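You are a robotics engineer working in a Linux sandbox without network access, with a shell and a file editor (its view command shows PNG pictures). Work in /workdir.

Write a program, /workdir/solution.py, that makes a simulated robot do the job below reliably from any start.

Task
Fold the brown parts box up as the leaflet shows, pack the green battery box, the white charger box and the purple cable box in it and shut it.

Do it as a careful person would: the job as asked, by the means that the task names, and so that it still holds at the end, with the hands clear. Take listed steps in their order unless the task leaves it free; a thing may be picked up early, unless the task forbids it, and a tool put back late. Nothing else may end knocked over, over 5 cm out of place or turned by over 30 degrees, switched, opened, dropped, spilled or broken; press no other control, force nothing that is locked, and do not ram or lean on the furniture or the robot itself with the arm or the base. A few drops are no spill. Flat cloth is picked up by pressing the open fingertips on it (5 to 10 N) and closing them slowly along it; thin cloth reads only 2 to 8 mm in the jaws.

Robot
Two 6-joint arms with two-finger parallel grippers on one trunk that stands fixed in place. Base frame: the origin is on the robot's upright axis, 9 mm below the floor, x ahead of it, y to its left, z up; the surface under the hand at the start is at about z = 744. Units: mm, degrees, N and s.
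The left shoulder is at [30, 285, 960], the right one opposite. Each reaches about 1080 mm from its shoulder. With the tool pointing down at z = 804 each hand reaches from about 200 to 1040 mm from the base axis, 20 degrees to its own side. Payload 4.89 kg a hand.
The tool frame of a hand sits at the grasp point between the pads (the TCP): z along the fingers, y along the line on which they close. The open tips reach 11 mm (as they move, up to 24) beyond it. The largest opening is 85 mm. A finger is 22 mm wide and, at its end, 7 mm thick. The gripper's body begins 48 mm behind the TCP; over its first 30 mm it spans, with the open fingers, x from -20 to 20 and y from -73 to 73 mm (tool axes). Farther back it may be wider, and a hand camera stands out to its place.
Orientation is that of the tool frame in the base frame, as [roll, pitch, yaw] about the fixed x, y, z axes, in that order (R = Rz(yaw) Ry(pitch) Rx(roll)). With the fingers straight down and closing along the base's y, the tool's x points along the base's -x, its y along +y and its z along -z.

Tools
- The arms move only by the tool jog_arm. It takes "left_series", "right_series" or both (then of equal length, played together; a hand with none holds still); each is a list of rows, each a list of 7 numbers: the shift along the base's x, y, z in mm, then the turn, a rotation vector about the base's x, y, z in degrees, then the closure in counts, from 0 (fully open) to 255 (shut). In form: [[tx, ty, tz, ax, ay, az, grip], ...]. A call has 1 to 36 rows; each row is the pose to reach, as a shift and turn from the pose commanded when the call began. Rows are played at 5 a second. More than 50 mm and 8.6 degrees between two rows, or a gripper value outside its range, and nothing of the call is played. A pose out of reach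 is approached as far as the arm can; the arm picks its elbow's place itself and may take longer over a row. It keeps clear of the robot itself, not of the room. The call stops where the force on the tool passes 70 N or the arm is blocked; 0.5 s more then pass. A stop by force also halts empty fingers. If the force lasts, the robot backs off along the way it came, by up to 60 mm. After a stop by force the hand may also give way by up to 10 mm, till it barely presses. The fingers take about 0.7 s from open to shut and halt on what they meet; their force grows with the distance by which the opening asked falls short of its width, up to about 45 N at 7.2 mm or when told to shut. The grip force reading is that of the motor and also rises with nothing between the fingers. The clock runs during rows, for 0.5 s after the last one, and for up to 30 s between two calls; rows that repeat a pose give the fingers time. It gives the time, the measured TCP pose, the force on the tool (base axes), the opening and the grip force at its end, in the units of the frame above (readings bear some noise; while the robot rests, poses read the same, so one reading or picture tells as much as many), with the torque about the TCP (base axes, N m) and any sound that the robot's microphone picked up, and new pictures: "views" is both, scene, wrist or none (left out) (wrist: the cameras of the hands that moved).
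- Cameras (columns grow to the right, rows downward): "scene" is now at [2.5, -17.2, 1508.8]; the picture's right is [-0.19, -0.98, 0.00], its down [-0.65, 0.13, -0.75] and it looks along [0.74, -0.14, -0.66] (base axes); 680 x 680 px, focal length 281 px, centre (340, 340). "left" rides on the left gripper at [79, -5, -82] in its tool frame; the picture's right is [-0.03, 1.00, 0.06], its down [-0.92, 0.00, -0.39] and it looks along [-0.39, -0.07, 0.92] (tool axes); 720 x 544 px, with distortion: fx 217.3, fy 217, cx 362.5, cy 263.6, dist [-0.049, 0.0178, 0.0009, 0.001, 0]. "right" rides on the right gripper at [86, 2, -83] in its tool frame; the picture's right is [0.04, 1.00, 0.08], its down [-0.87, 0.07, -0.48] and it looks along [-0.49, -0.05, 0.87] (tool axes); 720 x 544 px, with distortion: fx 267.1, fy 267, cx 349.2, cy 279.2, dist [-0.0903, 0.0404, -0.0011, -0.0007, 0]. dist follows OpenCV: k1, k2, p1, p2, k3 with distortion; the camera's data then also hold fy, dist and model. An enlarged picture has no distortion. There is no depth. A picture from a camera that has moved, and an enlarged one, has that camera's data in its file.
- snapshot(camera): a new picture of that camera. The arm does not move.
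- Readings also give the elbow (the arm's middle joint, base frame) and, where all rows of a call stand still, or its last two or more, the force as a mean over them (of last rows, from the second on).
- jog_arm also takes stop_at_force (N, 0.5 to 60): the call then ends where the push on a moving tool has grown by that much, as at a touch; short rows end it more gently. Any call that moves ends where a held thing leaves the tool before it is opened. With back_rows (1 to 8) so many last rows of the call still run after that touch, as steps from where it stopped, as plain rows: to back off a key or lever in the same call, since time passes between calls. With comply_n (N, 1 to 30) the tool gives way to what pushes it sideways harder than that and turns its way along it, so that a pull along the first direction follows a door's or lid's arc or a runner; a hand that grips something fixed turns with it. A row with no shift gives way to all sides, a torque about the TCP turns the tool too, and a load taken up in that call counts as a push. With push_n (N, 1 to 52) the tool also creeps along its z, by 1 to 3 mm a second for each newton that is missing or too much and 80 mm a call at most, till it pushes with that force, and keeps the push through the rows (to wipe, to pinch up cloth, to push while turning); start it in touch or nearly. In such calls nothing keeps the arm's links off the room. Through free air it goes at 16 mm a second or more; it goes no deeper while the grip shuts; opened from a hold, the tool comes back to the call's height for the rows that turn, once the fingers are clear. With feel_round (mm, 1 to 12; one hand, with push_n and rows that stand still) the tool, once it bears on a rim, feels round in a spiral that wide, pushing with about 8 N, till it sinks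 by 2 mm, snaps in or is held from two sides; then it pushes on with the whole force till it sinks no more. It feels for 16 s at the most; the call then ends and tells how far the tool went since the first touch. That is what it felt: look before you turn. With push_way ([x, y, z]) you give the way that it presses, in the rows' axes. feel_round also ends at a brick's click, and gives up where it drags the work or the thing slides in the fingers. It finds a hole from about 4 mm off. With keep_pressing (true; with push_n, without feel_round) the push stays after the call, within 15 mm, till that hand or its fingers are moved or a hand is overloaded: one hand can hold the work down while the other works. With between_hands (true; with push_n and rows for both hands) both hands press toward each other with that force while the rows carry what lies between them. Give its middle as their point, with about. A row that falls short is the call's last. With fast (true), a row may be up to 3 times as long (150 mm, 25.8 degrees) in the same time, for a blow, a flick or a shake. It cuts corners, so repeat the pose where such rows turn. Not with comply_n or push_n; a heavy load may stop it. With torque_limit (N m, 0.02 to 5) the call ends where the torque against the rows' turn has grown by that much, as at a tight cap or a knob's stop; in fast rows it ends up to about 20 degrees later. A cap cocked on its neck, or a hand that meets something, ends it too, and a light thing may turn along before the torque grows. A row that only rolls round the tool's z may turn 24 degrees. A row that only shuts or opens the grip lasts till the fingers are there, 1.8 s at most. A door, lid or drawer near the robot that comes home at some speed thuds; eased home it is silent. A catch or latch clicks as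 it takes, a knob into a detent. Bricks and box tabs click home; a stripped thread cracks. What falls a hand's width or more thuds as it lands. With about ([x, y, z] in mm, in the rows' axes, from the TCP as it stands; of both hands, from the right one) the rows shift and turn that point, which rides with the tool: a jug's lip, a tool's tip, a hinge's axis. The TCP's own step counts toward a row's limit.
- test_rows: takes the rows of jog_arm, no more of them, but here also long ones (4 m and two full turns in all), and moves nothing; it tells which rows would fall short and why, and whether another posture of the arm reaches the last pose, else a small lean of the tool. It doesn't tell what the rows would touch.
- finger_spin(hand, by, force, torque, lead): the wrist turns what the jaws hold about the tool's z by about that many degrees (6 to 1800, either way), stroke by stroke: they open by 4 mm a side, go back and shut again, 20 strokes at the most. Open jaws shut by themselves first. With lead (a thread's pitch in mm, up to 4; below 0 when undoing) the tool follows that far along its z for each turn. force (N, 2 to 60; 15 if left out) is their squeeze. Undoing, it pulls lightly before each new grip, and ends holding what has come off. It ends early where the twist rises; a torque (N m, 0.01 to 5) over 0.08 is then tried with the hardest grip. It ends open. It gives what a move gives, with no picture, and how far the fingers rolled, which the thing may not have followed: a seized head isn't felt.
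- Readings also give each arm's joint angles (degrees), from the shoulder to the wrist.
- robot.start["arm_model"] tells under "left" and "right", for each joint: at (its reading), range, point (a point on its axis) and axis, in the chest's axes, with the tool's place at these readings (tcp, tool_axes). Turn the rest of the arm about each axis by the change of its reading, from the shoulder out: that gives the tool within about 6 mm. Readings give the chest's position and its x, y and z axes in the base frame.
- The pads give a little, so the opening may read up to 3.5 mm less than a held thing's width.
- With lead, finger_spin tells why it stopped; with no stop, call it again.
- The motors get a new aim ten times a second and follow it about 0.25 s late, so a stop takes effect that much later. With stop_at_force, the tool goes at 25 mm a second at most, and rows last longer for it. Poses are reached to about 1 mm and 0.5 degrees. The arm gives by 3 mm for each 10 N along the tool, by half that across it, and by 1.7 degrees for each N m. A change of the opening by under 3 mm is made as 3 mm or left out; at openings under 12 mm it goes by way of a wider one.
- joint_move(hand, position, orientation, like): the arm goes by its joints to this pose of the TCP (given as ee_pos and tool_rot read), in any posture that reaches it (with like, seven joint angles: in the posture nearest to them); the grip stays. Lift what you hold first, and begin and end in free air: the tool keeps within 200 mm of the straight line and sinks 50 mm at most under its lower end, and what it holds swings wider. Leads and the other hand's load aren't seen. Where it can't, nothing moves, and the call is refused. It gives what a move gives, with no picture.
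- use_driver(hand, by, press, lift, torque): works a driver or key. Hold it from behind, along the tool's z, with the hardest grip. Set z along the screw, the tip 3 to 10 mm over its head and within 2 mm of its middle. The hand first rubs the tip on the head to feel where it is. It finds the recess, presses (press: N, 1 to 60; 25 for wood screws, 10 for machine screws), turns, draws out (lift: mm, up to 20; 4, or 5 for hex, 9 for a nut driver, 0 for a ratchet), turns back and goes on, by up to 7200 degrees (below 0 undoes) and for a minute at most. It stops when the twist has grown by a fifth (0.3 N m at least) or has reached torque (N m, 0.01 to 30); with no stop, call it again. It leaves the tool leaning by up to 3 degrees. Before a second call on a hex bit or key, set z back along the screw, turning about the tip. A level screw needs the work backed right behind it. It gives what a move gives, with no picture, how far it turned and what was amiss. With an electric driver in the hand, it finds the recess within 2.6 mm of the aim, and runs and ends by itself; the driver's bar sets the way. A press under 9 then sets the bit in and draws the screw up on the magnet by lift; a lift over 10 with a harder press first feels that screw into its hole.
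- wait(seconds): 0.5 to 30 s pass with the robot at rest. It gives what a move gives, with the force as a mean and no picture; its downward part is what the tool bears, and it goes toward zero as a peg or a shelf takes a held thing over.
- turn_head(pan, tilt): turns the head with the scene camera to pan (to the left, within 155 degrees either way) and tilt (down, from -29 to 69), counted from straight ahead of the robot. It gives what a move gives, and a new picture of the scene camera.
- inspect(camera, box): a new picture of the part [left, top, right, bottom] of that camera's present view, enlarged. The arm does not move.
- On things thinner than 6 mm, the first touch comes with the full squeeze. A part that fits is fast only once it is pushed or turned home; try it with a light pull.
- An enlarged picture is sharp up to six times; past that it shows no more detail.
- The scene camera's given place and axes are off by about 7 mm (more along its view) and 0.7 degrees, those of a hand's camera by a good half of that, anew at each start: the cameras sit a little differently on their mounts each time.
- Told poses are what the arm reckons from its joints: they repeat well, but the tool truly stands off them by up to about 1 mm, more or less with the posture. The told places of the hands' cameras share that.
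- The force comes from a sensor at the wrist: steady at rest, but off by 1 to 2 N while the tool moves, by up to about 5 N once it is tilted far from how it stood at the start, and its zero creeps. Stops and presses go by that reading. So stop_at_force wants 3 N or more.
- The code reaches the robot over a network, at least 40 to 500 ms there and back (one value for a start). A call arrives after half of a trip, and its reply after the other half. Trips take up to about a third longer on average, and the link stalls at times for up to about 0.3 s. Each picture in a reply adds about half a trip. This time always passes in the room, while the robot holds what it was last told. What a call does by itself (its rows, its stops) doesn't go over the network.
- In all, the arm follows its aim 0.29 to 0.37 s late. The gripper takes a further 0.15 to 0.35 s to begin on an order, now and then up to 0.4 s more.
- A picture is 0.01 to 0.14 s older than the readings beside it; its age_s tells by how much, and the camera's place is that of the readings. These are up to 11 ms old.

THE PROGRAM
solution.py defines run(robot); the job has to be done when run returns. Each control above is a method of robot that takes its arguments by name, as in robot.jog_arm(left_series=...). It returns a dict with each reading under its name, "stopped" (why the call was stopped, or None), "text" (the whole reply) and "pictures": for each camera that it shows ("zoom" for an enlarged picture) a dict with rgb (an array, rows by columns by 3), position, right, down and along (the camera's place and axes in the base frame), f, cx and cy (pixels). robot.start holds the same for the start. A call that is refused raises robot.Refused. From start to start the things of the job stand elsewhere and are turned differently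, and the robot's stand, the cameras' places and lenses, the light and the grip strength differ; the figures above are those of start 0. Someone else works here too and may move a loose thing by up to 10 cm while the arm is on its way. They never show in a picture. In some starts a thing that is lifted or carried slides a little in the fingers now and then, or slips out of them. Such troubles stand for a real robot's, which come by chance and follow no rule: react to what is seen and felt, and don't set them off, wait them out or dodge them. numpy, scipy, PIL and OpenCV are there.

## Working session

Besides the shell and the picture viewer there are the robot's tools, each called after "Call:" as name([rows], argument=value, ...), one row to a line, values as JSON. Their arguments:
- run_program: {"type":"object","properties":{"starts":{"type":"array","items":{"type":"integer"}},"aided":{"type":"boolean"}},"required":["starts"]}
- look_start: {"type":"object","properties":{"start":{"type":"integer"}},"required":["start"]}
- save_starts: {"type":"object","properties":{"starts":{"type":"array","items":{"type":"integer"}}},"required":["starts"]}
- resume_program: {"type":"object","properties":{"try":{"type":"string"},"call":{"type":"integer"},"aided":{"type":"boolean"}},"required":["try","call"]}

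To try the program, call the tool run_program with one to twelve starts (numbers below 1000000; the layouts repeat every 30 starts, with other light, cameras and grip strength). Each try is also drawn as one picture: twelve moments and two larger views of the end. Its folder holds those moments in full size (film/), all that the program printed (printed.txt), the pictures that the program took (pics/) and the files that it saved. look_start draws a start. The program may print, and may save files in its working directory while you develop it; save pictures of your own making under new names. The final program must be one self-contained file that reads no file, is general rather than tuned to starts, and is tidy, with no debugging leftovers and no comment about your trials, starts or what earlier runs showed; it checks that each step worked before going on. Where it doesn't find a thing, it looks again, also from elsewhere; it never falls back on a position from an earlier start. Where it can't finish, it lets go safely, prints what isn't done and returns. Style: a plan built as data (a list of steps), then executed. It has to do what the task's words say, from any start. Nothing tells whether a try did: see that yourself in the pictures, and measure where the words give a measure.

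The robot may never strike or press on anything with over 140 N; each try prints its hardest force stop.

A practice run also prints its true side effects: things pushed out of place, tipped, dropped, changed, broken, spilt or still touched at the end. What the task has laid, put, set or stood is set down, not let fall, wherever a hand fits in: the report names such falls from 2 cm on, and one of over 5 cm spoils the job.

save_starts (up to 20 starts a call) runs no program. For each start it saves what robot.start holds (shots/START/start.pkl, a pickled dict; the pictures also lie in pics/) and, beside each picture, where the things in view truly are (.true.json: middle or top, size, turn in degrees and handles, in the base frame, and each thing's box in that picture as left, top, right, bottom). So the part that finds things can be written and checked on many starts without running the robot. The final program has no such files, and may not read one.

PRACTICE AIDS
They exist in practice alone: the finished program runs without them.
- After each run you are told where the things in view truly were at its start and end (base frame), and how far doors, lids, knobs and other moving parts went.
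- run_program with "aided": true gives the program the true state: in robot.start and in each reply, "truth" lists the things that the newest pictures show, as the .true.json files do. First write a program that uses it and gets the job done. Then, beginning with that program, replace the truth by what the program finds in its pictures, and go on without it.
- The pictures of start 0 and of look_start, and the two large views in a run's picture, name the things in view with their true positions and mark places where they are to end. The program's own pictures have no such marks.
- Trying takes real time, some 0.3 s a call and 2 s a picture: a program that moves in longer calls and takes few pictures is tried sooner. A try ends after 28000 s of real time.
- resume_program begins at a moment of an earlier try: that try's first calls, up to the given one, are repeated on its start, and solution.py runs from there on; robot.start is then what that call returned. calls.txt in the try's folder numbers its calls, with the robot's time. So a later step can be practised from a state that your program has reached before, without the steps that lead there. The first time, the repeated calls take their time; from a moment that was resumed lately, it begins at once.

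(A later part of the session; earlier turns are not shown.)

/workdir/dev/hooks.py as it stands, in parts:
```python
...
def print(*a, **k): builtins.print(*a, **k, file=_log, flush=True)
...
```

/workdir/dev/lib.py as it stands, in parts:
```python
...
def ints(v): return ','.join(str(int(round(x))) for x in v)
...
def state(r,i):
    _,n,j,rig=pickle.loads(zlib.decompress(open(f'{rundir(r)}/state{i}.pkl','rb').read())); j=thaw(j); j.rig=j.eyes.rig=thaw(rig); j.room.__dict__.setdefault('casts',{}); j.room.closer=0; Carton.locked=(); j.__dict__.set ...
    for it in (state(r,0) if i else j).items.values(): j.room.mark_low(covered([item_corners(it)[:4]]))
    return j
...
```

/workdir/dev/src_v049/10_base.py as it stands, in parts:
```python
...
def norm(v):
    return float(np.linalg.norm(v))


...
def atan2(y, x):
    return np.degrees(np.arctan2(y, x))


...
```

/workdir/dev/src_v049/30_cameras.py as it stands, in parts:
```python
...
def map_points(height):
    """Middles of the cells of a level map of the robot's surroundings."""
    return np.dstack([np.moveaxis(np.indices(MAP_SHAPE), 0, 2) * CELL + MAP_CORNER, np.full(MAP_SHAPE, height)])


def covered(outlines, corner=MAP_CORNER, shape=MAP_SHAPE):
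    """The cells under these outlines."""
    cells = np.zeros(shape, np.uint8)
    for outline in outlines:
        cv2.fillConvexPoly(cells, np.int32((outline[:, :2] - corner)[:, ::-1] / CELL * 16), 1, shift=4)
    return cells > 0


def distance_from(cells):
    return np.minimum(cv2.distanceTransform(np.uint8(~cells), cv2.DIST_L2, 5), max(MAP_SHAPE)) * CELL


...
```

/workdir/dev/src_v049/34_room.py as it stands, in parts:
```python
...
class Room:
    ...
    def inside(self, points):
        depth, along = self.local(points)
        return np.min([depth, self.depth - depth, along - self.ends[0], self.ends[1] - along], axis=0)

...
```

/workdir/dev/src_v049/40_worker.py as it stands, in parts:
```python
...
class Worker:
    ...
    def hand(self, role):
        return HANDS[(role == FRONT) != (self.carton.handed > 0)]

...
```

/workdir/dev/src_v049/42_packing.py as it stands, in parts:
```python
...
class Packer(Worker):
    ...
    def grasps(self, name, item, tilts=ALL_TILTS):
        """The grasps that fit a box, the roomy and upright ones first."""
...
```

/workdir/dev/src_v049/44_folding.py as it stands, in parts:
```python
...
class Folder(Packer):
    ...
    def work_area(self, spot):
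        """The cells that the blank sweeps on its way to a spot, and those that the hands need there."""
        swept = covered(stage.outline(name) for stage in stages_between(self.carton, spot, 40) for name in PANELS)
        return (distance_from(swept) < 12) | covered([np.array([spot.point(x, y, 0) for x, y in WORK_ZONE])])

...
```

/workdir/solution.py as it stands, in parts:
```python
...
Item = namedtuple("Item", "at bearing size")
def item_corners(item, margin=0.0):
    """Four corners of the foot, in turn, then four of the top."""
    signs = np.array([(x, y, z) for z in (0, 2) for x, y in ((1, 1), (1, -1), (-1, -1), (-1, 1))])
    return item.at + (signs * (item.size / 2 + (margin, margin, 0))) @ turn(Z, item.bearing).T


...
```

```bash
cd /workdir/dev && cat src/36_goods.py src/34_room.py src/40_worker.py
```

```text
# ---------------------------------------------------------------- the goods

USUAL_SIZES = {"green battery box": (105, 50, 17), "purple cable box": (88, 38, 18), "white charger box": (52, 46, 24)}
LIGHT_SHADE, DEEP_SHADE = 0.35, 0.95
Item = namedtuple("Item", "at bearing size")


def item_corners(item, margin=0.0):
    """Four corners of the foot, in turn, then four of the top."""
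    signs = np.array([(x, y, z) for z in (0, 2) for x, y in ((1, 1), (1, -1), (-1, -1), (-1, 1))])
    return item.at + (signs * (item.size / 2 + (margin, margin, 0))) @ turn(Z, item.bearing).T


def item_gap(item, points):
    """Distances of points from a box."""
    beyond = np.abs((points - item.at) @ turn(Z, item.bearing) - Z * item.size[2] / 2) - item.size / 2
    return np.linalg.norm(np.maximum(beyond, 0), axis=-1) + np.minimum(beyond.max(-1), 0)


def has_colour(name, tones, room, shade):
    warmth = tones[..., WARM] / room.card[WARM]
    if name.startswith("green"):
        return (tones[..., GREEN] > 0.2) & (warmth < 0.5)
    if name.startswith("purple"):
        return (tones[..., GREEN] < -0.12) & (np.abs(warmth) < 0.5)
    return (np.abs(warmth - 0.39) < 0.23) & (np.abs(tones[..., GREEN]) < 0.12) & (tones[..., LIGHT] > -shade)


def shows(name, views, room, item):
    """Whether a view has the box's colour all over the place where its top should be."""
    a, b, c, d = item_corners(item, -6)[4:]
    top = np.linspace(np.linspace(a, b, 12), np.linspace(d, c, 12), 12)
    return any(np.mean(has_colour(name, tones, room, DEEP_SHADE) & clear) > 0.55
               for tones, clear in (view.tones_at(top) for view in views))


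def solid(patch, per_mm):
    """A patch of colour without its print and without specks and thin lines."""
    gaps = ndimage.label(~patch)[0]
    patch = patch | (np.bincount(gaps.ravel())[gaps] < (40 * per_mm) ** 2)
    return closed(opened(patch, max(3, 2 * int(1.5 * per_mm) + 1)), 2 * int(4 * per_mm) + 1)


def spot_item(name, views, room, others, near, shade):
    """Likely places of a box, as patches of its colour and about its size; the best comes first."""
    size = vec(*USUAL_SIZES[name])
    points = map_points(room.top + size[2] - 3)
    maps = [view.tones_at(points) for view in views]
    seen = sum(clear for _, clear in maps)
    votes = sum(clear * cv2.medianBlur(np.uint8(has_colour(name, tones, room, shade)), 5) for tones, clear in maps)
    share = np.float32(votes / np.maximum(seen, 1)) * ~covered(item_corners(other, 3)[:4] for other in others)
    score = (cv2.GaussianBlur(share, (0, 0), size[0] / 16) - cv2.blur(share, (31, 31)))
    score *= room.inside(points) > 8
    if name.startswith("white"):
        score *= distance_from(room.heights > TALL) > 25
    if near is not None:
        score *= np.linalg.norm(points - near, axis=-1) < 170
    places = []
    while len(places) < 10 and score.max() > 0.12:
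        best = points[np.unravel_index(score.argmax(), MAP_SHAPE)]
        places.append(Item(vec(*best[:2], room.top), 0.0, size))
        score[np.linalg.norm(points - best, axis=-1) < 70] = 0
    return places


def measure_item(name, view, room, others, guess, shade):
    """The box whose outline fits the patch of colour at the guessed place, or None."""
    middle = view.pixels(guess.at + Z * guess.size[2])
    per_mm = view.focal[0] / max((guess.at - view.at) @ view.axes[:, 2], 50)
    patch = np.uint8(has_colour(name, view.tones, room, shade))
    for other in others:
        cv2.fillConvexPoly(patch, cv2.convexHull(np.int32(view.pixels(item_corners(other)).clip(-9e3, 9e3))), 0)
    parts, count = ndimage.label(solid(patch > 0, per_mm) & (view.clear > 0.5))
    near = np.hypot(*(np.indices(parts.shape) - middle[::-1, None, None])) < 22 * per_mm
    tally = np.bincount(parts[near], minlength=count + 2)[1:]
    if tally.max() < 150 * per_mm ** 2:
        return None
    hull = cv2.convexHull(np.argwhere(parts == tally.argmax() + 1)[:, ::-1].astype(np.int32))[:, 0].astype(float)
    outward = hull - hull.mean(0)
    if not view.sample(hull + 3 * outward / np.hypot(*outward.T).clip(1)[:, None])[1].all():
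        return None
    ways = np.array([heading(a)[:2] for a in range(0, 360, 6)]).T
    box = lambda v: Item(vec(v[0], v[1], guess.at[2]), v[2], vec(v[3], v[4], guess.size[2]))
    misses = lambda v: ((view.pixels(item_corners(box(v))) @ ways).max(0) - (hull @ ways).max(0) - 0.5) / per_mm
    fit = min((optimize.least_squares(misses, [*guess.at[:2], angle, *guess.size[:2]], loss="soft_l1", max_nfev=30)
               for angle in range(0, 180, 30)), key=lambda f: f.cost)
    x, y, angle, *sides = fit.x
    item = box((x, y, angle + 90 * (sides[1] > sides[0]), max(sides), min(sides)))
    fits = np.abs(item.size / USUAL_SIZES[name] - 1).max() < 0.22 and np.std(fit.fun) < 1 + 1 / per_mm
    return item if fits else None


def find_item(name, views, room, others, near=None):
    """A box, measured in the sharpest view that shows all of it, or None."""
    for shade in (LIGHT_SHADE, DEEP_SHADE) if name.startswith("white") else (0,):
        for guess in spot_item(name, views, room, others, near, shade):
            for view in sorted(views, key=lambda v: norm(v.at - guess.at) ** 2 / v.focal[0] / (v.at[2] - room.top)):
                item = measure_item(name, view, room, others, guess, shade)
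                if item:
                    return item
    return None


# ---------------------------------------------------------------- the room

LEVELS = np.arange(30.0, 271, 30)
# Only what maps higher than this is surely tall; a low box that few views see past maps higher than it is.
TALL = 150.0
WALL_GAP = 15.0
# From this far in front of the bench on, a door frame may stand out from a side wall by this much.
FRAME_AHEAD, FRAME_OUT = 288.0, 132.0
# From this height on, a slender thing such as a spray bottle may stand out over its foot by this much.
HEAD_FROM, HEAD_OUT = 165.0, 50.0


def cells_at(points):
    cells = np.clip(np.round((points[..., :2] - MAP_CORNER) / CELL), 0, vec(*MAP_SHAPE) - 1).astype(int)
    return cells[..., 0], cells[..., 1]


def from_corner(one, other):
    """Distance from a quarter plane, given the distances beyond its two sides."""
    return np.hypot(np.maximum(one, 0), np.maximum(other, 0))


def unlike(tones, tone=(0, 0)):
    return np.hypot(tones[..., WARM] - tone[WARM], tones[..., GREEN] - tone[GREEN])


class Room:
    """The bench, what stands on it and the walls round it, from views of the flat blank's surroundings."""

    def __init__(self, views, head_view, blank):
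        self.top, self.casts, self.closer = blank.origin[2], {}, 0
        points = map_points(self.top)
        card = covered(map(blank.outline, PANELS))
        self.bare, self.card = ~card & (distance_from(card) < 200), vec(0.6, 0, 0)
        maps = [self.balanced(view).tones_at(points) for view in views]
        self.card = np.median(np.concatenate([tones[clear & card] for tones, clear in maps]), axis=0)
        self.bare = sum(clear & self.is_bench(tones) for tones, clear in maps) > 0.7 * sum(clear for _, clear in maps)
        parts = ndimage.label(opened(self.bare, 3) | (distance_from(card) < 16))[0]
        self.bare &= parts == parts[card][0]
        self.find_edges(points, card)
        self.bare |= card & (self.inside(points) > 0)
        self.find_heights(points, views, [clear & self.is_level(tones, card) for tones, clear in maps])
        self.walls = [(side, end + side * WALL_GAP) for side, end in zip((-1, 1), self.ends)
                      if self.corner_shows(head_view, end)]

    def balanced(self, view):
        """The view with its tones counted from the bench's, which undoes its camera's colour cast."""
        tones, clear = view.tones_at(map_points(self.top)[::2, ::2])
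        tones = tones[clear & self.bare[::2, ::2]] + view.cast
        if view.camera not in self.casts and len(tones) >= 20:
            self.casts[view.camera] = np.median(tones[tones[:, WARM] <= np.percentile(tones[:, WARM], 25)], axis=0)
        cast = self.casts.get(view.camera, view.cast)
        bench = tones[unlike(tones, cast) < 0.17]
        if len(bench) >= 20:
            cast = np.median(bench, axis=0)
        view.tones -= cast - view.cast
        view.cast, view.card_warmth = cast, self.card[WARM]
        return view

    def is_bench(self, tones):
        return unlike(tones) < 0.16 * self.card[WARM]

    def is_card(self, tones):
        return (tones[..., WARM] > 0.72 * self.card[WARM]) & (np.abs(tones[..., GREEN] - self.card[GREEN]) < 0.2)

    def is_level(self, tones, card):
        """Cells of a map that show nothing but the plain bench or the blank."""
        rough = cv2.morphologyEx(tones[..., LIGHT], cv2.MORPH_GRADIENT, np.ones((3, 3))) > 0.16
        plain = np.where(card, self.is_card(tones), self.is_bench(tones) & ~rough)
        plain |= np.maximum(distance_from(card), distance_from(~card)) < 12
        return opened(cv2.medianBlur(np.uint8(plain), 3), 9)

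    def find_edges(self, points, card):
        columns = np.flatnonzero(self.bare.any(0))
        rows = self.bare.argmax(0)[columns]
        rim = points[rows, columns][distance_from(card)[rows, columns] > 20]
        if len(rim) < 80:
            raise Trouble("the bench's front edge is not in sight")
        depths = rim @ np.column_stack([heading(a) for a in np.arange(-55, 55, 0.5)])
        votes = (np.abs(depths[:, None] - depths) < 5).sum(1)
        point, angle = np.unravel_index(votes.argmax(), votes.shape)
        rim = rim[np.abs(depths[:, angle] - depths[point, angle]) < 6]
        self.inward = unit(vec(1, -np.polyfit(rim[:, 1], rim[:, 0], 1)[0], 0))
        self.leftward = cross(Z, self.inward)
        self.edge = rim.mean(0) - self.inward * CELL
        depth, along = self.local(points[self.bare])
        self.depth, self.ends = np.percentile(depth, 99.9), np.percentile(along, (0.2, 99.8)) + (-6, 6)

    def find_heights(self, points, views, level_maps):
        """Whatever hides the bench is taken to stand as high as no view sees through it."""
        blocked = opened(~np.any(level_maps, axis=0) & (self.inside(points) > 10), 7)
        self.heights = np.zeros(MAP_SHAPE)
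        for level in LEVELS:
            self.heights[blocked] = level
            for view, flat in zip(views, level_maps):
                spread = (view.at[2] - self.top) / max(view.at[2] - self.top - level, 10)
                row, column = (view.at[:2] - MAP_CORNER) / CELL * (1 - spread)
                blocked &= cv2.warpAffine(np.uint8(flat), np.array([[spread, 0, column], [0, spread, row]]),
                                          MAP_SHAPE[::-1], flags=cv2.WARP_INVERSE_MAP) == 0
            blocked = opened(blocked, 3)
        self.mark_tall()

    def mark_low(self, cells):
        """Takes a low thing on these cells, and its shadow, off the map of the tall things."""
        self.heights[distance_from(cells) < np.where(self.heights > TALL, 12, 55)] = 0
        self.mark_tall()

    def mark_tall(self):
        """Maps the distances from the tall things and from the slender ones among them."""
        parts = ndimage.label(self.heights > 60)[0]
        slender = (parts > 0) & (np.bincount(parts.ravel())[parts] * CELL ** 2 < 100 ** 2) & (self.heights > TALL)
        self.from_tall, self.from_slender = distance_from(parts > 0) - 10, distance_from(slender)

    def corner_shows(self, view, end):
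        """Whether the dark upright line of a room's corner rises behind an end of the bench."""
        tones, clear = view.tones_at(np.array([[self.point(self.depth + WALL_GAP, end + beyond) + Z * up
                                                for beyond in range(-200, 201, 5)] for up in range(100, 800, 20)]))
        light = np.ma.array(tones[..., LIGHT], mask=~clear)
        dips = np.ma.minimum(light[:, :-20], light[:, 20:]) - light[:, 10:-10]
        return dips.count(0)[30] < 3 or np.ma.median(dips, axis=0)[dips.count(0) >= 3].max() > 0.06

    def local(self, points):
        """How far points lie behind the bench's front edge, and how far to the left along it."""
        return (points - self.edge) @ self.inward, (points - self.edge) @ self.leftward

    def point(self, depth, along):
        return self.edge + self.inward * depth + self.leftward * along

    def inside(self, points):
        depth, along = self.local(points)
        return np.min([depth, self.depth - depth, along - self.ends[0], self.ends[1] - along], axis=0)

    def free(self, points):
        """Level distance from the tall things on the bench."""
        return self.from_tall[cells_at(points)]

    def clearance(self, balls):
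        """How near the balls come to the tall things and to the walls, and those of the arm to the bench."""
        points, up = balls[:, :3], balls[:, 2] - self.top
        depth, along = self.local(points)
        from_head = from_corner(self.from_slender[cells_at(points)] - HEAD_OUT, HEAD_FROM - up)
        gaps = [np.maximum(np.minimum(self.free(points), from_head) + self.closer, up - LEVELS[-1]),
                self.depth + WALL_GAP - depth, np.where(balls[:, 3] > 40, from_corner(up, -depth), np.inf)]
        for off in (side * (wall - along) for side, wall in self.walls):
            gaps += [off, from_corner(depth + FRAME_AHEAD, off - FRAME_OUT)]
        return (np.min(gaps, axis=0) - balls[:, 3]).min()


# ---------------------------------------------------------------- looking and moving about

USUAL_BENCH_HEIGHT = 740.0
FRONT, BACK = "front", "back"
LIDWARD, FRONTWARD = (0, 1, 0), (0, -1, 0)


class Worker:
    """Knows the scene and gets about in it. The front hand works at the front wall, the back hand at the lid."""

    def __init__(self, robot):
        self.rig = Rig(robot)
        self.eyes = Eyes(robot, self.rig)
        self.carton = self.room = self.stand = self.spot = self.held = self.taken_at = None
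        self.items, self.laid_in, self.slippery = {}, set(), False

    def hand(self, role):
        return HANDS[(role == FRONT) != (self.carton.handed > 0)]

    def margin(self, hand, poses):
        """The least room that an arm has in these poses: to its limits, the walls and the tall things."""
        arm = self.rig.arms[hand]
        return min(min(arm.slack(pose), self.room.clearance(arm.balls(pose))) for pose in poses)

    def travel(self, hand, goal):
        """Takes a hand to the goal over the carton, and over the tall things if they are in the way."""
        routes = [self.rig.route(hand, goal, self.room.top + height)
                  for height in (max(self.carton.height() + 30, 55), LEVELS[-1] + 20)]
        self.rig.move(hand, max(routes, key=lambda route: min(5, round(self.margin(hand, route) / 5) * 5)))
        self.rig.settle(hand)

    def rise(self, hand, by):
        aim = self.rig.aim[hand]
        self.rig.move(hand, [self.rig.arms[hand].drawn_in(shifted(aim, Z * up)) for up in (12, 24, by)], 30)
        self.rig.settle(hand)

    def grip(self, hand, opening):
        self.rig.move(hand, [self.rig.aim[hand]._replace(opening=opening)] * 2)

    def park(self, *roles):
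        """Takes hands aside, from where their cameras look at the carton."""
        for role in roles:
            hand, side = self.hand(role), -1 if role == FRONT else 1
            pose = max((tip_pose(self.spot.point(100, side * y, 200), self.spot.leaning(0, side * lean))
                        for y, lean in ((270, 15), (250, 5), (210, -5), (170, -15))),
                       key=lambda option: min(self.margin(hand, [option]), 5))
            if norm(pose.at - self.rig.aim[hand].at) > 20:
                self.travel(hand, pose)

    def overlook(self, middle, facing):
        """Views from both hands high over a point, with the cameras on the robot's side (180) or the far one (0)."""
        ahead = atan2(middle[1], middle[0])
        routes = {}
        for hand, side in zip(HANDS, (90, -90)):
            arm, tip = self.rig.arms[hand], middle + Z * 300 - 25 * heading(ahead + facing)
            poses = [arm.drawn_in(tip_pose(tip + out * heading(ahead + side), tool_axes(-Z, heading(ahead + turned))))
                     for out in (190, 130, 70) for turned in facing + vec(0, 20, -20, 40, -40)]
            pose = max(poses, key=lambda p: min(self.margin(hand, [p]) if self.room else arm.slack(p), 0))
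            routes[hand] = self.rig.route(hand, pose, middle[2] + 290)
        self.rig.play(routes)
        return [self.eyes.whole(hand) for hand in HANDS]

    def survey(self):
        """Finds the blank, learns from it how the cameras sit, feels the bench's height and maps the room."""
        eyes = self.eyes
        for pan in (0, -35, 35, None):
            blank, score = spot_blank(eyes.first.values(), USUAL_BENCH_HEIGHT)
            if score > 0.42:
                break
            if pan is None:
                raise Trouble("the flat blank is not in sight")
            eyes.turn_head(pan)
        middle = blank.point(0, 70, 0)
        views = [*self.overlook(middle, 180), *self.overlook(middle, 0), eyes.zoom(middle, 340)]
        blank = spot_blank(views, USUAL_BENCH_HEIGHT)[0]
        self.map_room(views, blank, False)
        if min(agreement([view], self.carton) for view in views) < 0.5:
            raise Trouble("the views of the blank disagree")
        self.map_room(views, self.carton.changed(shift=Z * self.feel_bench()), True)
        before = self.carton
        self.look()
        if before.apart(self.carton) > 15:
            raise Trouble("the blank has been moved")

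    def map_room(self, views, blank, felt):
        self.carton, self.eyes.mounts = calibrate(views, blank, felt)
        older = list(self.eyes.first.values())
        for view in older:
            view.mounted(self.eyes.mounts[view.camera])
        self.room = Room(views + older, self.eyes.first["scene"], self.carton)
        self.carton.handed = 1 if heading(self.carton.bearing) @ self.room.leftward < 0 else -1
        self.items = {}
        for name in USUAL_SIZES:
            if not self.see_item(name, views):
                self.see_item(name, views + older)

    def feel_bench(self):
        """Touches the blank, and tells how much higher it lies than the pictures made it."""
        options = [(hand, tip_pose(self.carton.point(x, y, 18), tool_axes(-Z, -self.room.inward)))
                   for x, y in ((0, 0), (0, 100), (-50, -50), (50, -50), (0, 200)) for hand in HANDS]
        hand, pose = max(options, key=lambda option: min(
            40, self.margin(option[0], option[1:]), self.room.inside(option[1].at),
            *(item_gap(item, option[1].at) - 50 for item in self.items.values())))
        other = HANDS[hand == "left"]
        aside = self.rig.aim[other]._replace(axes=pose.axes)
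        away = self.room.leftward * (1 if other == "left" else -1)
        aside = self.rig.arms[other].drawn_in(shifted(aside, away * max(0, 280 - (aside.at - pose.at) @ away)))
        self.rig.play({h: self.rig.route(h, p, self.room.top + 290) for h, p in ((hand, pose), (other, aside))})
        if not self.rig.move(hand, [shifted(pose, -Z * 34)], 2, stop_at_force=4):
            raise Trouble("the hand did not meet the blank")
        higher = tip_of(self.rig.pose(hand))[2] - CARD - 0.5 - self.room.top
        self.rise(hand, 70)
        if abs(higher) > 12:
            raise Trouble("the hand met something else than the blank")
        return higher

    def see_item(self, name, views, near=None):
        others = [item for other, item in self.items.items() if other != name and name.startswith("white")]
        item = find_item(name, views, self.room, others, near)
        if item:
            self.items[name] = item
            self.room.mark_low(covered([item_corners(item)[:4]]))
        return item

    def look(self, *loose):
        """Brings the carton's place and angles up to date, and gives the views; loose panels may stand anyhow."""
        views = [self.eyes.zoom(self.carton.point(0, 70, 30), 330), *map(self.eyes.whole, HANDS)]
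        carton = track([self.room.balanced(view) for view in views], self.carton, loose)
        if agreement(views, carton) < 0.5:
            raise Trouble("the carton does not look as it should")
        self.carton = carton
        return views
```

```bash
cd /workdir/dev && cat lib.py hmap.py; grep -n "def make_room" -A32 src/44_folding.py
```

```text
import glob,pickle,json,time,sys
for f in sorted(glob.glob('/workdir/dev/src/*.py')): exec(compile(open(f).read(),f,'exec'),globals())
np.set_printoptions(precision=1,suppress=True,linewidth=200)
class FakeRobot:
    Refused=KeyError
    def __init__(s,start): s.start=start
def shot(s):
    st=pickle.load(open(f'/workdir/shots/{s}/start.pkl','rb')); T={}
    for f in glob.glob(f'/workdir/shots/{s}/pics/*.true.json'): T.update({t['name']:t for t in json.load(open(f))['things']})
    return Rig(FakeRobot(st)),st,T
def show(ims,cols,w=None):
    ims=[np.uint8(np.clip(i*255. if i.dtype!=np.uint8 else i,0,255)) for i in ims]; ims=[np.dstack([i]*3) if i.ndim==2 else i for i in ims]
    w=w or ims[0].shape[1]; h=int(ims[0].shape[0]*w/ims[0].shape[1]); ims=[cv2.resize(i,(w,h),interpolation=cv2.INTER_AREA) for i in ims]
    ims+=[ims[0]*0]*(-len(ims)%cols); cv2.imwrite('/workdir/dev/v.png',np.vstack([np.hstack(ims[i:i+cols]) for i in range(0,len(ims),cols)])[...,::-1])
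def survey_data(s):
    rig,st,T=shot(s); D=pickle.load(open(f'/workdir/runs/026_start{s}/data.pkl','rb')); out=[]
    for d in D:
        if d[0]=='touch': touch=d[1]; continue
        rig.reply=d[3]; v=View(d[2],d[1],rig); v.tag=d[0]; v.rgb=d[2]['rgb']; out.append(v); T.update(d[4])
    return rig,out,T,touch
SURVEYS=(1,4,7,10,17,20,25)
import os
def calibrated(s):
    rig,V,T,touch=survey_data(s); f=f'/tmp/cal{s}.pkl'
    if not os.path.exists(f):
        c,_=spot_blank(V[:3],740); c.origin[2]=touch-2; c,m=calibrate([v for v in V if v.tag in('look','zoom')],c,True); pickle.dump((c.origin,c.bearing,m),open(f,'wb'))
    o,b,m=pickle.load(open(f,'rb'))
    for v in V: v.mounted(m[v.camera])
    return rig,V,T,Carton(o,b,1 if sin(b)<0 else -1)
def overlay(v,c,rgb=None):
    im=np.uint8(255*((v.rgb if rgb is None else rgb)/255)**.75); p=c.marks()[0]
    for q in v.pixels(p[~c.hides(p,v.at)]): cv2.circle(im,tuple(np.int32(np.clip(q,-99,9999)*8)),10,(255,0,0),-1,cv2.LINE_AA,3)
    return im
def start_balls(rig): return np.vstack([rig.arms[h].balls(rig.aim[h]) for h in HANDS])
def item_err(it,b):
    if it is None: return 'NONE'
    k=int(b['size'][1]>b['size'][0]); return ','.join(f'{x:.0f}' for x in [*(it.at-b['centre'])[:2],wrap(it.bearing-b['yaw']-90*k,180),*(it.size[:2]-sorted(b['size'][:2])[::-1])])
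def ints(v): return ','.join(str(int(round(x))) for x in v)
def staged(s):
    """Folder for a saved start, from its first pictures and the true places"""
    rig,st,T=shot(s); j=Folder(FakeRobot(st)); b=T['brown parts box']; V=list(j.eyes.first.values()); f=f'/tmp/mounts{s}.pkl'
    c=Carton((*b['centre'][:2],b['foot_top_z'][0]),b['yaw']+90,1)
    j.room=Room(V,j.eyes.first['scene'],c); c.handed=1 if heading(c.bearing)@j.room.leftward<0 else -1; j.carton=c
    for n in USUAL_SIZES:
        if n in T:
            t=T[n]; k=int(t['size'][1]>t['size'][0]); j.items[n]=Item(vec(*t['centre'][:2],c.origin[2]),t['yaw']+90*k,vec(*sorted(t['size'][:2])[::-1],t['size'][2]))
    return j
import zlib
_h=open('/workdir/dev/hooks.py').read(); exec(_h[_h.index('def thaw'):_h.index('JOB = [')]); exec(_h[_h.index('def short'):_h.index('def true_carton')])
def rundir(r): return sorted(glob.glob(f'/workdir/runs/{r}')+glob.glob(f'/workdir/runs/{r}_*'))[0]
def state(r,i):
    _,n,j,rig=pickle.loads(zlib.decompress(open(f'{rundir(r)}/state{i}.pkl','rb').read())); j=thaw(j); j.rig=j.eyes.rig=thaw(rig); j.room.__dict__.setdefault('casts',{}); j.room.closer=0; Carton.locked=(); j.__dict__.setdefault('laid_in',set()); j.__dict__.setdefault('slippery',False); j.rig.__dict__.setdefault('knocks',0)
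    for it in (state(r,0) if i else j).items.values(): j.room.mark_low(covered([item_corners(it)[:4]]))
    return j
def dumped(r,f,j):
    """a look/item dump with its views"""
    d=thaw(pickle.load(open(f'{rundir(r)}/{f}.pkl','rb'))); j.rig.reply=d['reply']; V=[]
    for n,cam,p in d['shots']:
        p['rgb']=cv2.imread(picfile(r,n))[...,::-1]; v=j.room.balanced(j.eyes.view('scene' if cam=='zoom' else cam,p)); v.rgb=p['rgb']; V.append(v)
    return d,V
def picfile(r,n):
    calls=[int(l.split()[0]) for l in open(rundir(r)+'/calls.txt') if l.split()[-1] in('inspect','snapshot','turn_head')]
    files=sorted(glob.glob(rundir(r)+'/pics/*.png'),key=lambda f:int(f.split('/')[-1].split('_')[0]))
    return files[calls.index(n)-len(calls)]
"""hmap.py RUN...: height maps of runs beside the head camera's view"""
exec(open('/workdir/dev/lib.py').read())
ims=[]
for r in sys.argv[1:]:
    j=state(r,0); R=j.room
    im=np.dstack([np.uint8(R.heights/270*255)]*3); im[R.bare&(R.heights==0)]=(0,0,110); im[(R.heights>60)]=np.c_[R.heights[R.heights>60]/270*255,np.zeros(((R.heights>60).sum(),2))]
    for it in j.items.values():
        q=(item_corners(it)[:4,:2]-MAP_CORNER)/CELL; cv2.polylines(im,[np.int32(q[:,::-1])],True,(0,255,0))
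    im=im[::-1,::-1]; ims.append(cv2.resize(im,(500,int(500*im.shape[0]/im.shape[1]))))
    f=sorted(glob.glob(rundir(r)+'/pics/*scene.png'))[0]; s=cv2.imread(f)[...,::-1]; ims.append(cv2.resize(s[150:450,90:590],ims[-1].shape[1::-1]))
show(ims,2)
116:    def make_room(self):
117-        """Sets the boxes aside that lie where the blank and the hands have to go."""
118-        self.search(*USUAL_SIZES)
119-        for _ in range(8):
120-            area = self.work_area(self.spot)
121-            names = self.lying_in(area)
122-            if not names:
123-                return
124-            self.set_aside(max(names, key=lambda name: len(self.grasps(name, self.items[name]))), area)
125-            self.park(FRONT, BACK)
126-            self.look()
127-        raise Trouble("the boxes still lie in the way")
128-
129-    def room_along(self, role, path):
130-        ends = [shifted(path[end], Z * up) for end in (0, -1) for up in (0, HOVER)]
131-        return min(10, self.margin(self.hand(role), ends))
132-
133-    def riding(self, role, ys, stages):
134-        """Poses in which a fingertip rides on the blank, with the bench under it and room for the arm."""
135-        def leeway(path):
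136-            return min(self.room_along(role, path), *(self.room.inside(tip_of(path[end])) - 8 for end in (0, -1)))
137-
138-        outward = -1 if role == FRONT else 1
139-        return max(([pressing(stage, x, y, (near, aside * outward)) for stage in stages]
140-                    for aside in (15, 0, -12) for y in ys for x in (30, 0, -40, -80) for near in (15, 35)), key=leeway)
141-
142-    def hooking(self, role, stages):
143-        """Poses in which a fingertip pushes the flat blank along from an inner corner of its outline."""
144-        def path(x, y, lean):
145-            side = np.sign((stages[-1].point(0, y, 0) - stages[0].point(0, y, 0)) @ self.room.inward)
146-            return [pressing(stage, side * (x + 7 * (stage is stages[0])), y, lean) for stage in stages]
147-
148-        return max((path(*corner, (near, aside)) for corner in INNER_CORNERS[role] for aside in (0, 12, -12)
```

```bash
cd /workdir/dev && python3 hmap.py 050_start153 && cat > /tmp/a.py <<'E'
exec(open('/workdir/dev/lib.py').read())
j=state('050_start153',1); name='green battery box'; item=j.items[name]; room=j.room
print({n:(ints(i.at),round(i.bearing)) for n,i in j.items.items()}, ints(j.carton.origin), j.carton.bearing, ints(j.spot.origin), room.ends, room.depth, room.edge, room.walls)
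keep=j.work_area(j.spot)
print('grasps',j.grasps(name,item))
free = distance_from(keep | covered(item_corners(other, 25)[:4] for other in j.items.values() if other is not item))
spots = map_points(room.top)[::6, ::6][free[::6, ::6] > item.size[0] / 2 + 15]
print(len(spots))
spots = spots[(room.inside(spots) > 70) & (room.free(spots) > 90)]
print(len(spots))
spots = sorted(spots, key=lambda at: norm(at - item.at) + 1.5 * norm(at - j.carton.origin))
bearing = atan2(-room.inward[1], -room.inward[0])
G=[(ints(at[:2]),''.join(sorted({g.hand[0] for g in j.grasps(name, Item(at + room.inward * 15, bearing, item.size), (0,))}))) for at in spots]
print([g for g in G if g[1]][:70])
E
python3 /tmp/a.py
```

```text
{'green battery box': ('844,215,743', 115), 'purple cable box': ('740,-468,743', 160), 'white charger box': ('844,-464,743', 104)} 827,-64,743 276.6104919451995 740,101,743 [-567.6  630.1] 694.8053491574487 [ 660.4 -186.   742.6] [(-1, np.float64(-582.571389262755))]
grasps [Grasp(hand='left', spin=0, tilt=0), Grasp(hand='left', spin=180, tilt=0), Grasp(hand='left', spin=0, tilt=12), Grasp(hand='left', spin=0, tilt=-12), Grasp(hand='left', spin=180, tilt=12), Grasp(hand='left', spin=180, tilt=-12), Grasp(hand='left', spin=0, tilt=24), Grasp(hand='left', spin=0, tilt=-24), Grasp(hand='left', spin=180, tilt=24), Grasp(hand='left', spin=180, tilt=-24), Grasp(hand='left', spin=0, tilt=-36), Grasp(hand='left', spin=180, tilt=36)]
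4611
236
[('700,-576', 'r'), ('748,-600', 'r'), ('724,-600', 'r')]
```

View /workdir/dev/v.png

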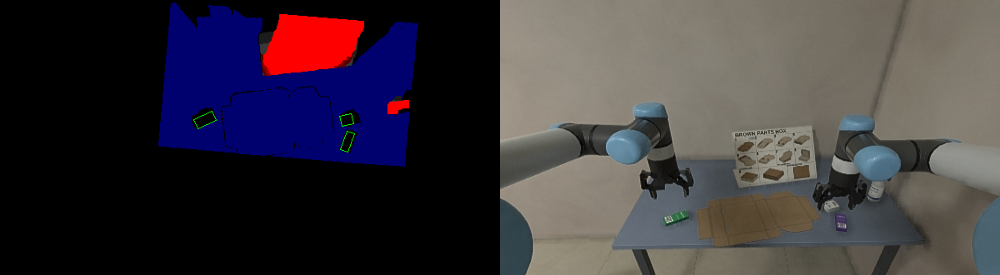

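```bash
cd /workdir/dev && sed -n 1,128p src/44_folding.py
```

```text
# ---------------------------------------------------------------- folding

FOLDING_DEPTH = 55.0
WORK_ZONE = ((200, -235), (200, 375), (-205, 375), (-205, -235))
ROLLED_WALL = ["front wall", "wall top", "inner wall"]
INNER_CORNERS = {FRONT: [(110, -150)], BACK: [(106, 293), (132, 144)]}
FACING, ASKEW = "facing", "askew"

# For each part of the folding: hand, fingertip place and lean of the poses that take the arms farthest out.
OUTERMOST = {
    "sides": [(FRONT, (-182, -40, 5), (0, -24)), (FRONT, (140, -117, 40), (0, -15)), (BACK, (180, 45, -24), (36, 15)),
              (BACK, (0, 20, 5), (10, 35, LIDWARD))],
    "front wall": [(FRONT, (116, -174, -33), (38, -14)), (FRONT, (125, -170, 103), (45, -30)),
                   (FRONT, (100, -270, 200), (0, -15)), (BACK, (-80, 160, 66), (15, -12))],
    "tray": [(FRONT, (0, -150, 45), (0, -52)), (BACK, (-107, 30, 32), (0, 25, LIDWARD)),
             (BACK, (-119, 125, 40), (8, 20))],
    "lid": [(FRONT, (0, 195, 5), (10, -30)), (FRONT, (-70, -120, 200), (0, -10)), (BACK, (126, 115, 7), (64, 10)),
            (BACK, (159, 225, -25), (38, 25)), (BACK, (66, 330, 0), (33, 12)), (BACK, (116, 112, 101), (74, 40)),
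            (BACK, (-66, 258, 110), (34, 52, LIDWARD))],
    "far reaches": [(BACK, (-180, 247, 170), (0, 50)), (BACK, (-185, 245, 70), (0, 50)),
                    (BACK, (-87, 276, 118), (0, 52, LIDWARD))],
}

# Edges of the shut fingers, from the fingertips, in the tool's axes.
FINGER_POINTS = np.array([(sx * x, sy * y, -back) for x, y, first in ((11, 7, 0), (7.5, 12, 7))
                          for back in np.arange(first, 45, 0.5) for sx in (-1, 1) for sy in (-1, 1)])

Hold = namedtuple("Hold", "role x y lean force")


def stages_between(first, last, step):
    spin = wrap(last.bearing - first.bearing)
    return [first.changed(shift=(last.origin - first.origin) * share, spin=spin * share)
            for share in np.linspace(0, 1, int(first.apart(last) / step) + 2)]


def pressing(carton, x, y, lean):
    """Pose with the shut fingertips on a point of the card that lies on the bench."""
    axes = carton.leaning(*lean)
    return tip_pose(carton.point(x, y, CARD + tip_extent(axes, Z)), axes)


def pushing(carton, name, x, y, axes, bite):
    """Pose in which the shut fingers bear on a panel's outside at its edge point (x, y)."""
    placed = carton.placing(name)[0]
    out, normal, up = placed @ PANELS[name].outward, placed[:, 2], -axes[:, 2]
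    if up @ normal > 0:
        along, above = unit([up @ out, up @ normal])
        out, normal = along * out + above * normal, along * normal - above * out
    return tip_pose(carton.on(name, x, y) - bite * out - normal * (CARD / 2 + tip_extent(axes, normal)), axes)


def bearing_on(carton, name, x, y, axes):
    """Pose with the fingertips behind a panel's point (x, y) and the fingers touching the panel."""
    placed = carton.placing(name)[0]
    points = FINGER_POINTS @ axes.T @ placed
    under = within(points + (x, y, 0), PANELS[name].outline) > 0
    return tip_pose(carton.on(name, x, y) - placed[:, 2] * (CARD / 2 + points[under, 2].max()), axes)


def keyed(keys, value):
    """The other columns of a table where its first one has this value."""
    table = np.array(keys, float)
    return [np.interp(value, table[:, 0], column) for column in table[:, 1:].T]


def fold_path(carton, name, keys):
    """Poses, by angle, that bend a panel's crease; a key is (angle, x, y, lean near, lean lidward)."""
    path, touched = {}, "inner wall" if name == "wall top" else name
    for angle in spaced(0, keys[-1][0], 5):
        x, y, *lean = keyed(keys, angle)
        bent = carton.changed({"floor": 0, "back wall": 0, "lid": 0, name: angle})
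        path[angle] = bearing_on(bent, touched, x, y, carton.leaning(*lean))
    return path


class Folder(Packer):
    """Folds the carton at the bench's edge, where the fingers get under what hangs over it."""

    def best_spot(self, parts, depth=FOLDING_DEPTH, spin=0):
        """A place along the edge that leaves the arms room and needs little clearing and dragging, or None."""
        room, c = self.room, self.carton

        def leeways(spot):
            return vec(room.free(spot.marks()[0]).min(), *(
                self.margin(self.hand(role), [tip_pose(spot.point(*tip), spot.leaning(*lean))])
                for part in parts for role, tip, lean in OUTERMOST[part]))

        def cost(spot):
            cramped = 25 * np.exp(-leeways(spot) / 12).sum()
            return cramped + c.apart(spot) / 30 + 5 * len(self.lying_in(self.work_area(spot)))

        bearing = atan2(room.inward[1], room.inward[0]) - (90 + spin) * c.handed
        best = min((Carton(room.point(depth, along), bearing, c.handed)
                    for along in np.arange(room.ends[0] + 200, room.ends[1] - 200, 15)), key=cost)
        return best if leeways(best).min() > -15 else None

    def choose_stand(self):
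        """If the robot faces the bench, one place serves for all of the folding."""
        self.spot = self.best_spot(OUTERMOST)
        self.stand = FACING if self.spot else ASKEW

    def choose_spot(self, part, **place):
        spot = self.best_spot([part], **place)
        if not spot:
            raise Trouble("there is no place at the bench's edge that both hands can work at")
        self.spot = spot

    def work_area(self, spot):
        """The cells that the blank sweeps on its way to a spot, and those that the hands need there."""
        swept = covered(stage.outline(name) for stage in stages_between(self.carton, spot, 40) for name in PANELS)
        return (distance_from(swept) < 12) | covered([np.array([spot.point(x, y, 0) for x, y in WORK_ZONE])])

    def make_room(self):
        """Sets the boxes aside that lie where the blank and the hands have to go."""
        self.search(*USUAL_SIZES)
        for _ in range(8):
            area = self.work_area(self.spot)
            names = self.lying_in(area)
            if not names:
                return
            self.set_aside(max(names, key=lambda name: len(self.grasps(name, self.items[name]))), area)
            self.park(FRONT, BACK)
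            self.look()
        raise Trouble("the boxes still lie in the way")
```

```bash
cd /workdir/dev && cat src/50_plan.py; cat dry.py
```

```text
# ---------------------------------------------------------------- the plan

Step = namedtuple("Step", "title skill options hold expect stand", defaults=({}, None, {}, None))

ON_FAR_SIDE = Hold(FRONT, -122, -20, (0, -30), 32)
FOR_NEAR_SIDE = Hold(FRONT, 0, -35, (10, -30), 22)
FOR_FAR_SIDE = Hold(BACK, 0, 42, (10, 30), 22)
FOR_FRONT = Hold(BACK, 0, 20, (10, 35, LIDWARD), 24)
ON_FRONT_WALL = Hold(BACK, -10, -102, (10, 38, LIDWARD), 26)
BY_FRONT_WALL = Hold(BACK, 0, 5, (10, 38, LIDWARD), 26)
FOR_BACK = Hold(FRONT, 0, 10, (10, -30, FRONTWARD), 22)
ON_LID = Hold(FRONT, 0, 195, (10, -30), 24)
ON_BLANK = {FRONT: (-110, -50), BACK: (200, 110)}
ON_FLOOR_AND_LID = {BACK: (200, 175), FRONT: (25,)}
SQUARE = (82, 100)
TRIES = 3


def either(step, held=None, **options):
    """A step for a robot that faces the bench, and its changed form for one that stands askew."""
    return (step._replace(stand=FACING),
            step._replace(stand=ASKEW, hold=held or step.hold, options={**step.options, **options}))


def moving_for(part, **place):
    """A robot that stands askew slides the carton to a new place for each part of the folding."""
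    return (Step(f"choose a place for the {part}", Folder.choose_spot, dict(part=part, **place), stand=ASKEW),
            Step("clear the way there", Folder.make_room, stand=ASKEW),
            Step("slide the carton there", Folder.drag, dict(places=ON_FLOOR_AND_LID), stand=ASKEW))


# Card springs back, so each crease is bent well past the angle that it is to keep.
PLAN = [
    Step("find the blank and the bench", Folder.survey),
    Step("see how the robot stands to the bench", Folder.choose_stand),
    Step("choose a place for the sides", Folder.choose_spot, dict(part="sides"), stand=ASKEW),
    Step("clear the way to the bench's edge", Folder.make_room),
    Step("slide the blank there", Folder.drag, dict(places=ON_BLANK)),
    Step("clear the room round it", Folder.make_room),
    Step("break the far side's crease", Folder.break_far_side, dict(to=43), ON_FAR_SIDE, {"far side": (3, 45)}),
    Step("fold the near side up", Folder.sweep,
         dict(role=BACK, name="near side", x=153.3, y=45, lean=(36, 15), first=-6, to=156),
         FOR_NEAR_SIDE, {"near side": (64, 105)}),
    Step("fold the far side up", Folder.sweep,
         dict(role=FRONT, name="far side", x=-153.3, y=-40, lean=(0, -24), first=11, to=156),
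         FOR_FAR_SIDE, {"far side": (64, 105)}),
    Step("turn the near front ear in", Folder.fold_ear, dict(role=FRONT, name="near front ear", lean=(0, -15), to=140),
         FOR_FRONT, {"near side": (58, 105), "near front ear": (66, 112)}),
    Step("turn the far front ear in", Folder.fold_ear, dict(role=FRONT, name="far front ear", lean=(10, -15), to=140),
         FOR_FRONT, {"far side": (58, 105), "far front ear": (66, 112)}),
    *moving_for("front wall"),
    Step("break the inner wall's creases", Folder.lift,
         dict(role=FRONT, name="wall top", away=(45, 0, 0),
              keys=[(25, 90, -174, 38, -14), (80, 70, -174, 45, -30), (122, 70, -174, 45, -30)]),
         ON_FRONT_WALL, {"wall top": (38, 90)}),
    *either(Step("fold the front wall up", Folder.lift,
                 dict(role=FRONT, name="front wall", away=(39, 0, 0),
                      keys=[(25, 94, -120, 38, -30), (80, 78, -120, 45, -30), (94, 78, -120, 45, -30)]),
                 BY_FRONT_WALL, {"front wall": (36, 80)}),
            held=BY_FRONT_WALL._replace(lean=(10, 22, LIDWARD))),
    *moving_for("tray", depth=80, spin=42),
    Step("roll the inner wall over the ears", Folder.roll_front_wall,
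         expect={"front wall": (76, 100), "near side": SQUARE, "far side": SQUARE}),
    Step("press its tabs home till they click", Folder.seat_tabs),
    Step("turn the near back ear in", Folder.fold_ear, dict(role=BACK, name="near back ear", lean=(-5, 15), to=170),
         FOR_BACK, {"near back ear": (83, 115)}),
    Step("turn the far back ear in", Folder.fold_ear, dict(role=BACK, name="far back ear", lean=(8, 20), to=170),
         FOR_BACK, {"far back ear": (83, 115)}),
    *moving_for("lid"),
    Step("fold the back wall up", Folder.lift_back_wall,
         dict(keys=[(25, 90, 112, 70, 0), (80, 88, 110, 74, 40), (92, 88, 110, 74, 40)]),
         FOR_BACK, {"back wall": (18, 60), "front wall": SQUARE}),
    *either(Step("fold the far wing", Folder.fold_far_wing,
                 dict(role=BACK, hold=ON_LID, keys=[(0, -131, 247, 0, 50), (90, -131, 240, 0, 45),
                                                    (160, -131, 230, 0, 35), (172, -131, 230, 0, 35)]),
                 expect={"far wing": (80, 115)}),
            role=FRONT, hold=Hold(BACK, 10, 240, (48, 20, (-1, -1, 0)), 24),
            keys=[(60, -131, 245, -13, 47), (90, -131, 240, -12, 42), (160, -131, 230, -12, 27),
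                  (172, -131, 230, -12, 27)]),
    Step("fold the flap", Folder.lift,
         dict(role=BACK, name="flap", away=(0, 15, 0),
              keys=[(0, 78, 312, 42, 4), (30, 76, 312, 40, 6), (65, 66, 314, 20, 18), (100, 45, 315, 10, 22)]),
         ON_LID, {"flap": (38, 80)}),
    Step("fold the near wing", Folder.lift,
         dict(role=BACK, name="near wing", away=(15, 0, 0),
              keys=[(0, 133, 225, 38, 25), (90, 131, 225, 36, 25), (160, 131, 215, 25, 25), (172, 131, 215, 25, 25)]),
         ON_LID, {"near wing": (80, 115)}),
    *either(Step("stand the carton on the bench", Folder.rock_back, dict(to=(-71, -30))), to=(-63, -40)),
    Step("pack the green battery box", Folder.pack, dict(name="green battery box")),
    Step("pack the white charger box", Folder.pack, dict(name="white charger box")),
    Step("pack the purple cable box", Folder.pack, dict(name="purple cable box")),
    Step("see that all three lie in the carton", Folder.check_contents),
    *either(Step("shut the lid with its wings and flap inside", Folder.shut,
                 expect={"lid": (86, 102), "front wall": SQUARE}),
            x=15, lean_near=34),
]


def check(folder, step):
    """Sees whether the panels stand as a step should leave them."""
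    folder.park(*(role for role in (FRONT, BACK) if not folder.held or role != folder.held.role))
    folder.look(*step.expect)
    for name, (least, most) in step.expect.items():
        if not least <= folder.carton.angles[name] <= most:
            raise Trouble(f"the {name} stands at {folder.carton.angles[name]:.0f} degrees")


def carry_out(folder, step):
    folder.hold(step.hold)
    step.skill(folder, **step.options)
    if step.expect:
        check(folder, step)


def recover(folder, step):
    """Lets go and looks at how things lie now."""
    folder.let_go()
    if folder.spot:
        check(folder, step)


def run(robot):
    def worked(action, step):
        try:
            action(folder, step)
        except (Trouble, robot.Refused, ValueError, IndexError) as trouble:  # the last two: a view with nothing to fit
            print(f"{step.title}: {trouble}")
            return False
        return True

    folder = Folder(robot)
    steps = (step for step in PLAN if step.stand in (None, folder.stand))
    for step in steps:
        for _ in range(TRIES):
            if worked(carry_out, step) or (worked(recover, step) and step.expect):
                break
        else:
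            print("Not done:", "; ".join(later.title for later in (step, *steps)))
            return
    print("The carton is folded, packed and shut.")
"""dry.py S...: kinematic dry run of the plan on surveyed starts (no vision after the survey)"""
exec(open('/workdir/dev/lib.py').read())
def ints(v): return ','.join(str(int(round(x))) for x in v)
def boxes(o):
    B=[]; h=o/2; d=24-tip_length(o)
    def add(x0,x1,y0,y1,b0,b1,both=False):
        for s in ((1,-1) if both else (1,)): B.append(((x0+x1)/2,s*(y0+y1)/2,-(b0+b1)/2,(x1-x0)/2,(y1-y0)/2,(b1-b0)/2))
    add(-11,11,h,h+7,0,38,1); add(-7.5,7.5,h,h+12.5,7,45,1)
    for b in np.arange(43,91,6): add(-14-4*(b>55),14+4*(b>55),h*max(0,1-(b-43)/30),np.interp(b+3,(48,91),(h+27,61+h*.28)),b-d*(b-43)/48,b+6-d*(b-37)/48,1)
    add(-20,20,-63,63,91-d,105-d); add(-20,20,-45,45,105-d,125-d); add(-38,38,-40,40,125-d,270-d); add(-54,-30,-20,20,107-d,144-d); add(67,97,-15,15,105-d,140-d); add(20,70,-6,6,120-d,135-d)
    return np.array(B)
def dist(pose,P):
    B=boxes(pose.opening); q=(P-tip_of(pose))@pose.axes; e=np.abs(q[:,None]-B[:,:3])-B[:,3:]
    return (np.linalg.norm(np.maximum(e,0),axis=2)+np.minimum(e.max(2),0)).min(0)
REP={}; J=[None]; CLOCK=[0]; TRAVEL=[0]
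def note(k,v,info=''):
    if v<REP.get(k,(1e9,))[0]: REP[k]=(v,info)
def play(rig,paths,step=45.,**o):
    j=J[0]; rows={h:rig.rows(h,p,step) for h,p in paths.items()}; CLOCK[0]+=max(map(len,rows.values()))*.2+.8; M=j.carton.marks()[0]
    for h,R in rows.items():
        role='F' if h==j.hand(FRONT) else 'B'; oh=HANDS[h=='left']; other=rig.arms[oh].balls(rig.aim[oh])
        for p in R:
            at=ints(j.carton.local(tip_of(p))); b=rig.arms[h].balls(p)
            note(role+' slack',rig.arms[h].slack(p),at+'|'+ints(rig.arms[h].solve(p)[0])); note(role+' room',j.room.clearance(b),at)
            if len(rows)==1: note('hands',(np.linalg.norm(b[:,None,:3]-other[:,:3],axis=2)-b[:,None,3]-other[:,3]).min(),at)
            if TRAVEL[0] and p is not R[0]: note(role+' travel',dist(p,M).min()+3,at)
        rig.aim[h]=R[-1]
    return False
Rig.play=play; Rig.settle=lambda s,h:None; Rig.pose=lambda s,h,old=Rig.pose:s.aim[h] if J[0] else old(s,h)
Rig.opening=lambda s,h,old=Rig.opening:s.aim[h].opening+3 if J[0] else old(s,h)
def trav(j,h,g,old=Worker.travel): TRAVEL[0]=1; old(j,h,g); TRAVEL[0]=0
Worker.travel=trav; Worker.look=lambda j,*a:None; shows=lambda *a:True
def bear(j,h,p,f):
    j.rig.move(h,[p]); j.rig.clicks=2
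    if f==14 and h==j.hand(BACK): j.carton=stages_between(j.carton,j.spot,8)[:21][-1]
    return Z*0
Folder.bear_down=bear; Packer.search=lambda j,*n:j.park(FRONT,BACK)
def slide(j,n):
    hand,pose,shift=j.best_slide(n); print(' <lean',ints([acos(-pose.axes[2,2]),atan2(-pose.axes[1,2],-pose.axes[0,2]),*shift[:2],j.room_for(n,hand,pose,12),j.rig.arms[hand].slack(pose)]),'>',end='')
    j.travel(hand,short_of(pose)); j.rig.move(hand,[shifted(pose,Z*12),pose,shifted(pose,shift)],20); j.rise(hand,HOVER); j.items[n]=j.items[n]._replace(at=j.items[n].at+shift); j.park(FRONT,BACK); print(' S'+n[0],end='')
Packer.slide=slide
for s in sys.argv[2:]:
    J[0]=None
    if s.isdigit(): j=staged(int(s)); j.room.from_tall[:]=500; j.room.from_slender[:]=500
    else: j=state(s,0)
    c=j.carton
    J[0]=j; j.see_item=lambda n,*a:j.items[n]; j.eyes.whole=lambda h:None; j.room.balanced=lambda v:v; CLOCK[0]=0; print('\n',s,end='')
    j.stand=None
    for pos,step in list(enumerate(PLAN))[1:]:
        if step.stand not in (None,j.stand): continue
        i=100+pos if step.stand==ASKEW else sum(q.stand!=ASKEW for q in PLAN[:pos])
        if step.skill.__name__ in os.environ.get('SKIP',''): continue
        if i==1: j.overlook(c.point(0,70,0),180); j.overlook(c.point(0,70,0),0)
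        t0=time.time(); j.rig.clicks=2
        try: carry_out(j,step)
        except Trouble as t: print(f' [{i}] TROUBLE',str(t)[:30],end='')
        if step.skill.__name__.startswith('choose') and j.spot: print('  spot',ints(j.spot.origin[:2] if j.stand==FACING else j.room.local(j.spot.origin)),''.join(n[0] for n in j.lying_in(j.work_area(j.spot))),end='')
        bad='; '.join(f'{k} {v:.0f}'+f'@{i}'*('V' in os.environ) for k,(v,i) in REP.items() if v<float(sys.argv[1])); REP.clear()
        if bad: print(f' [{i}]',bad,end='')
```

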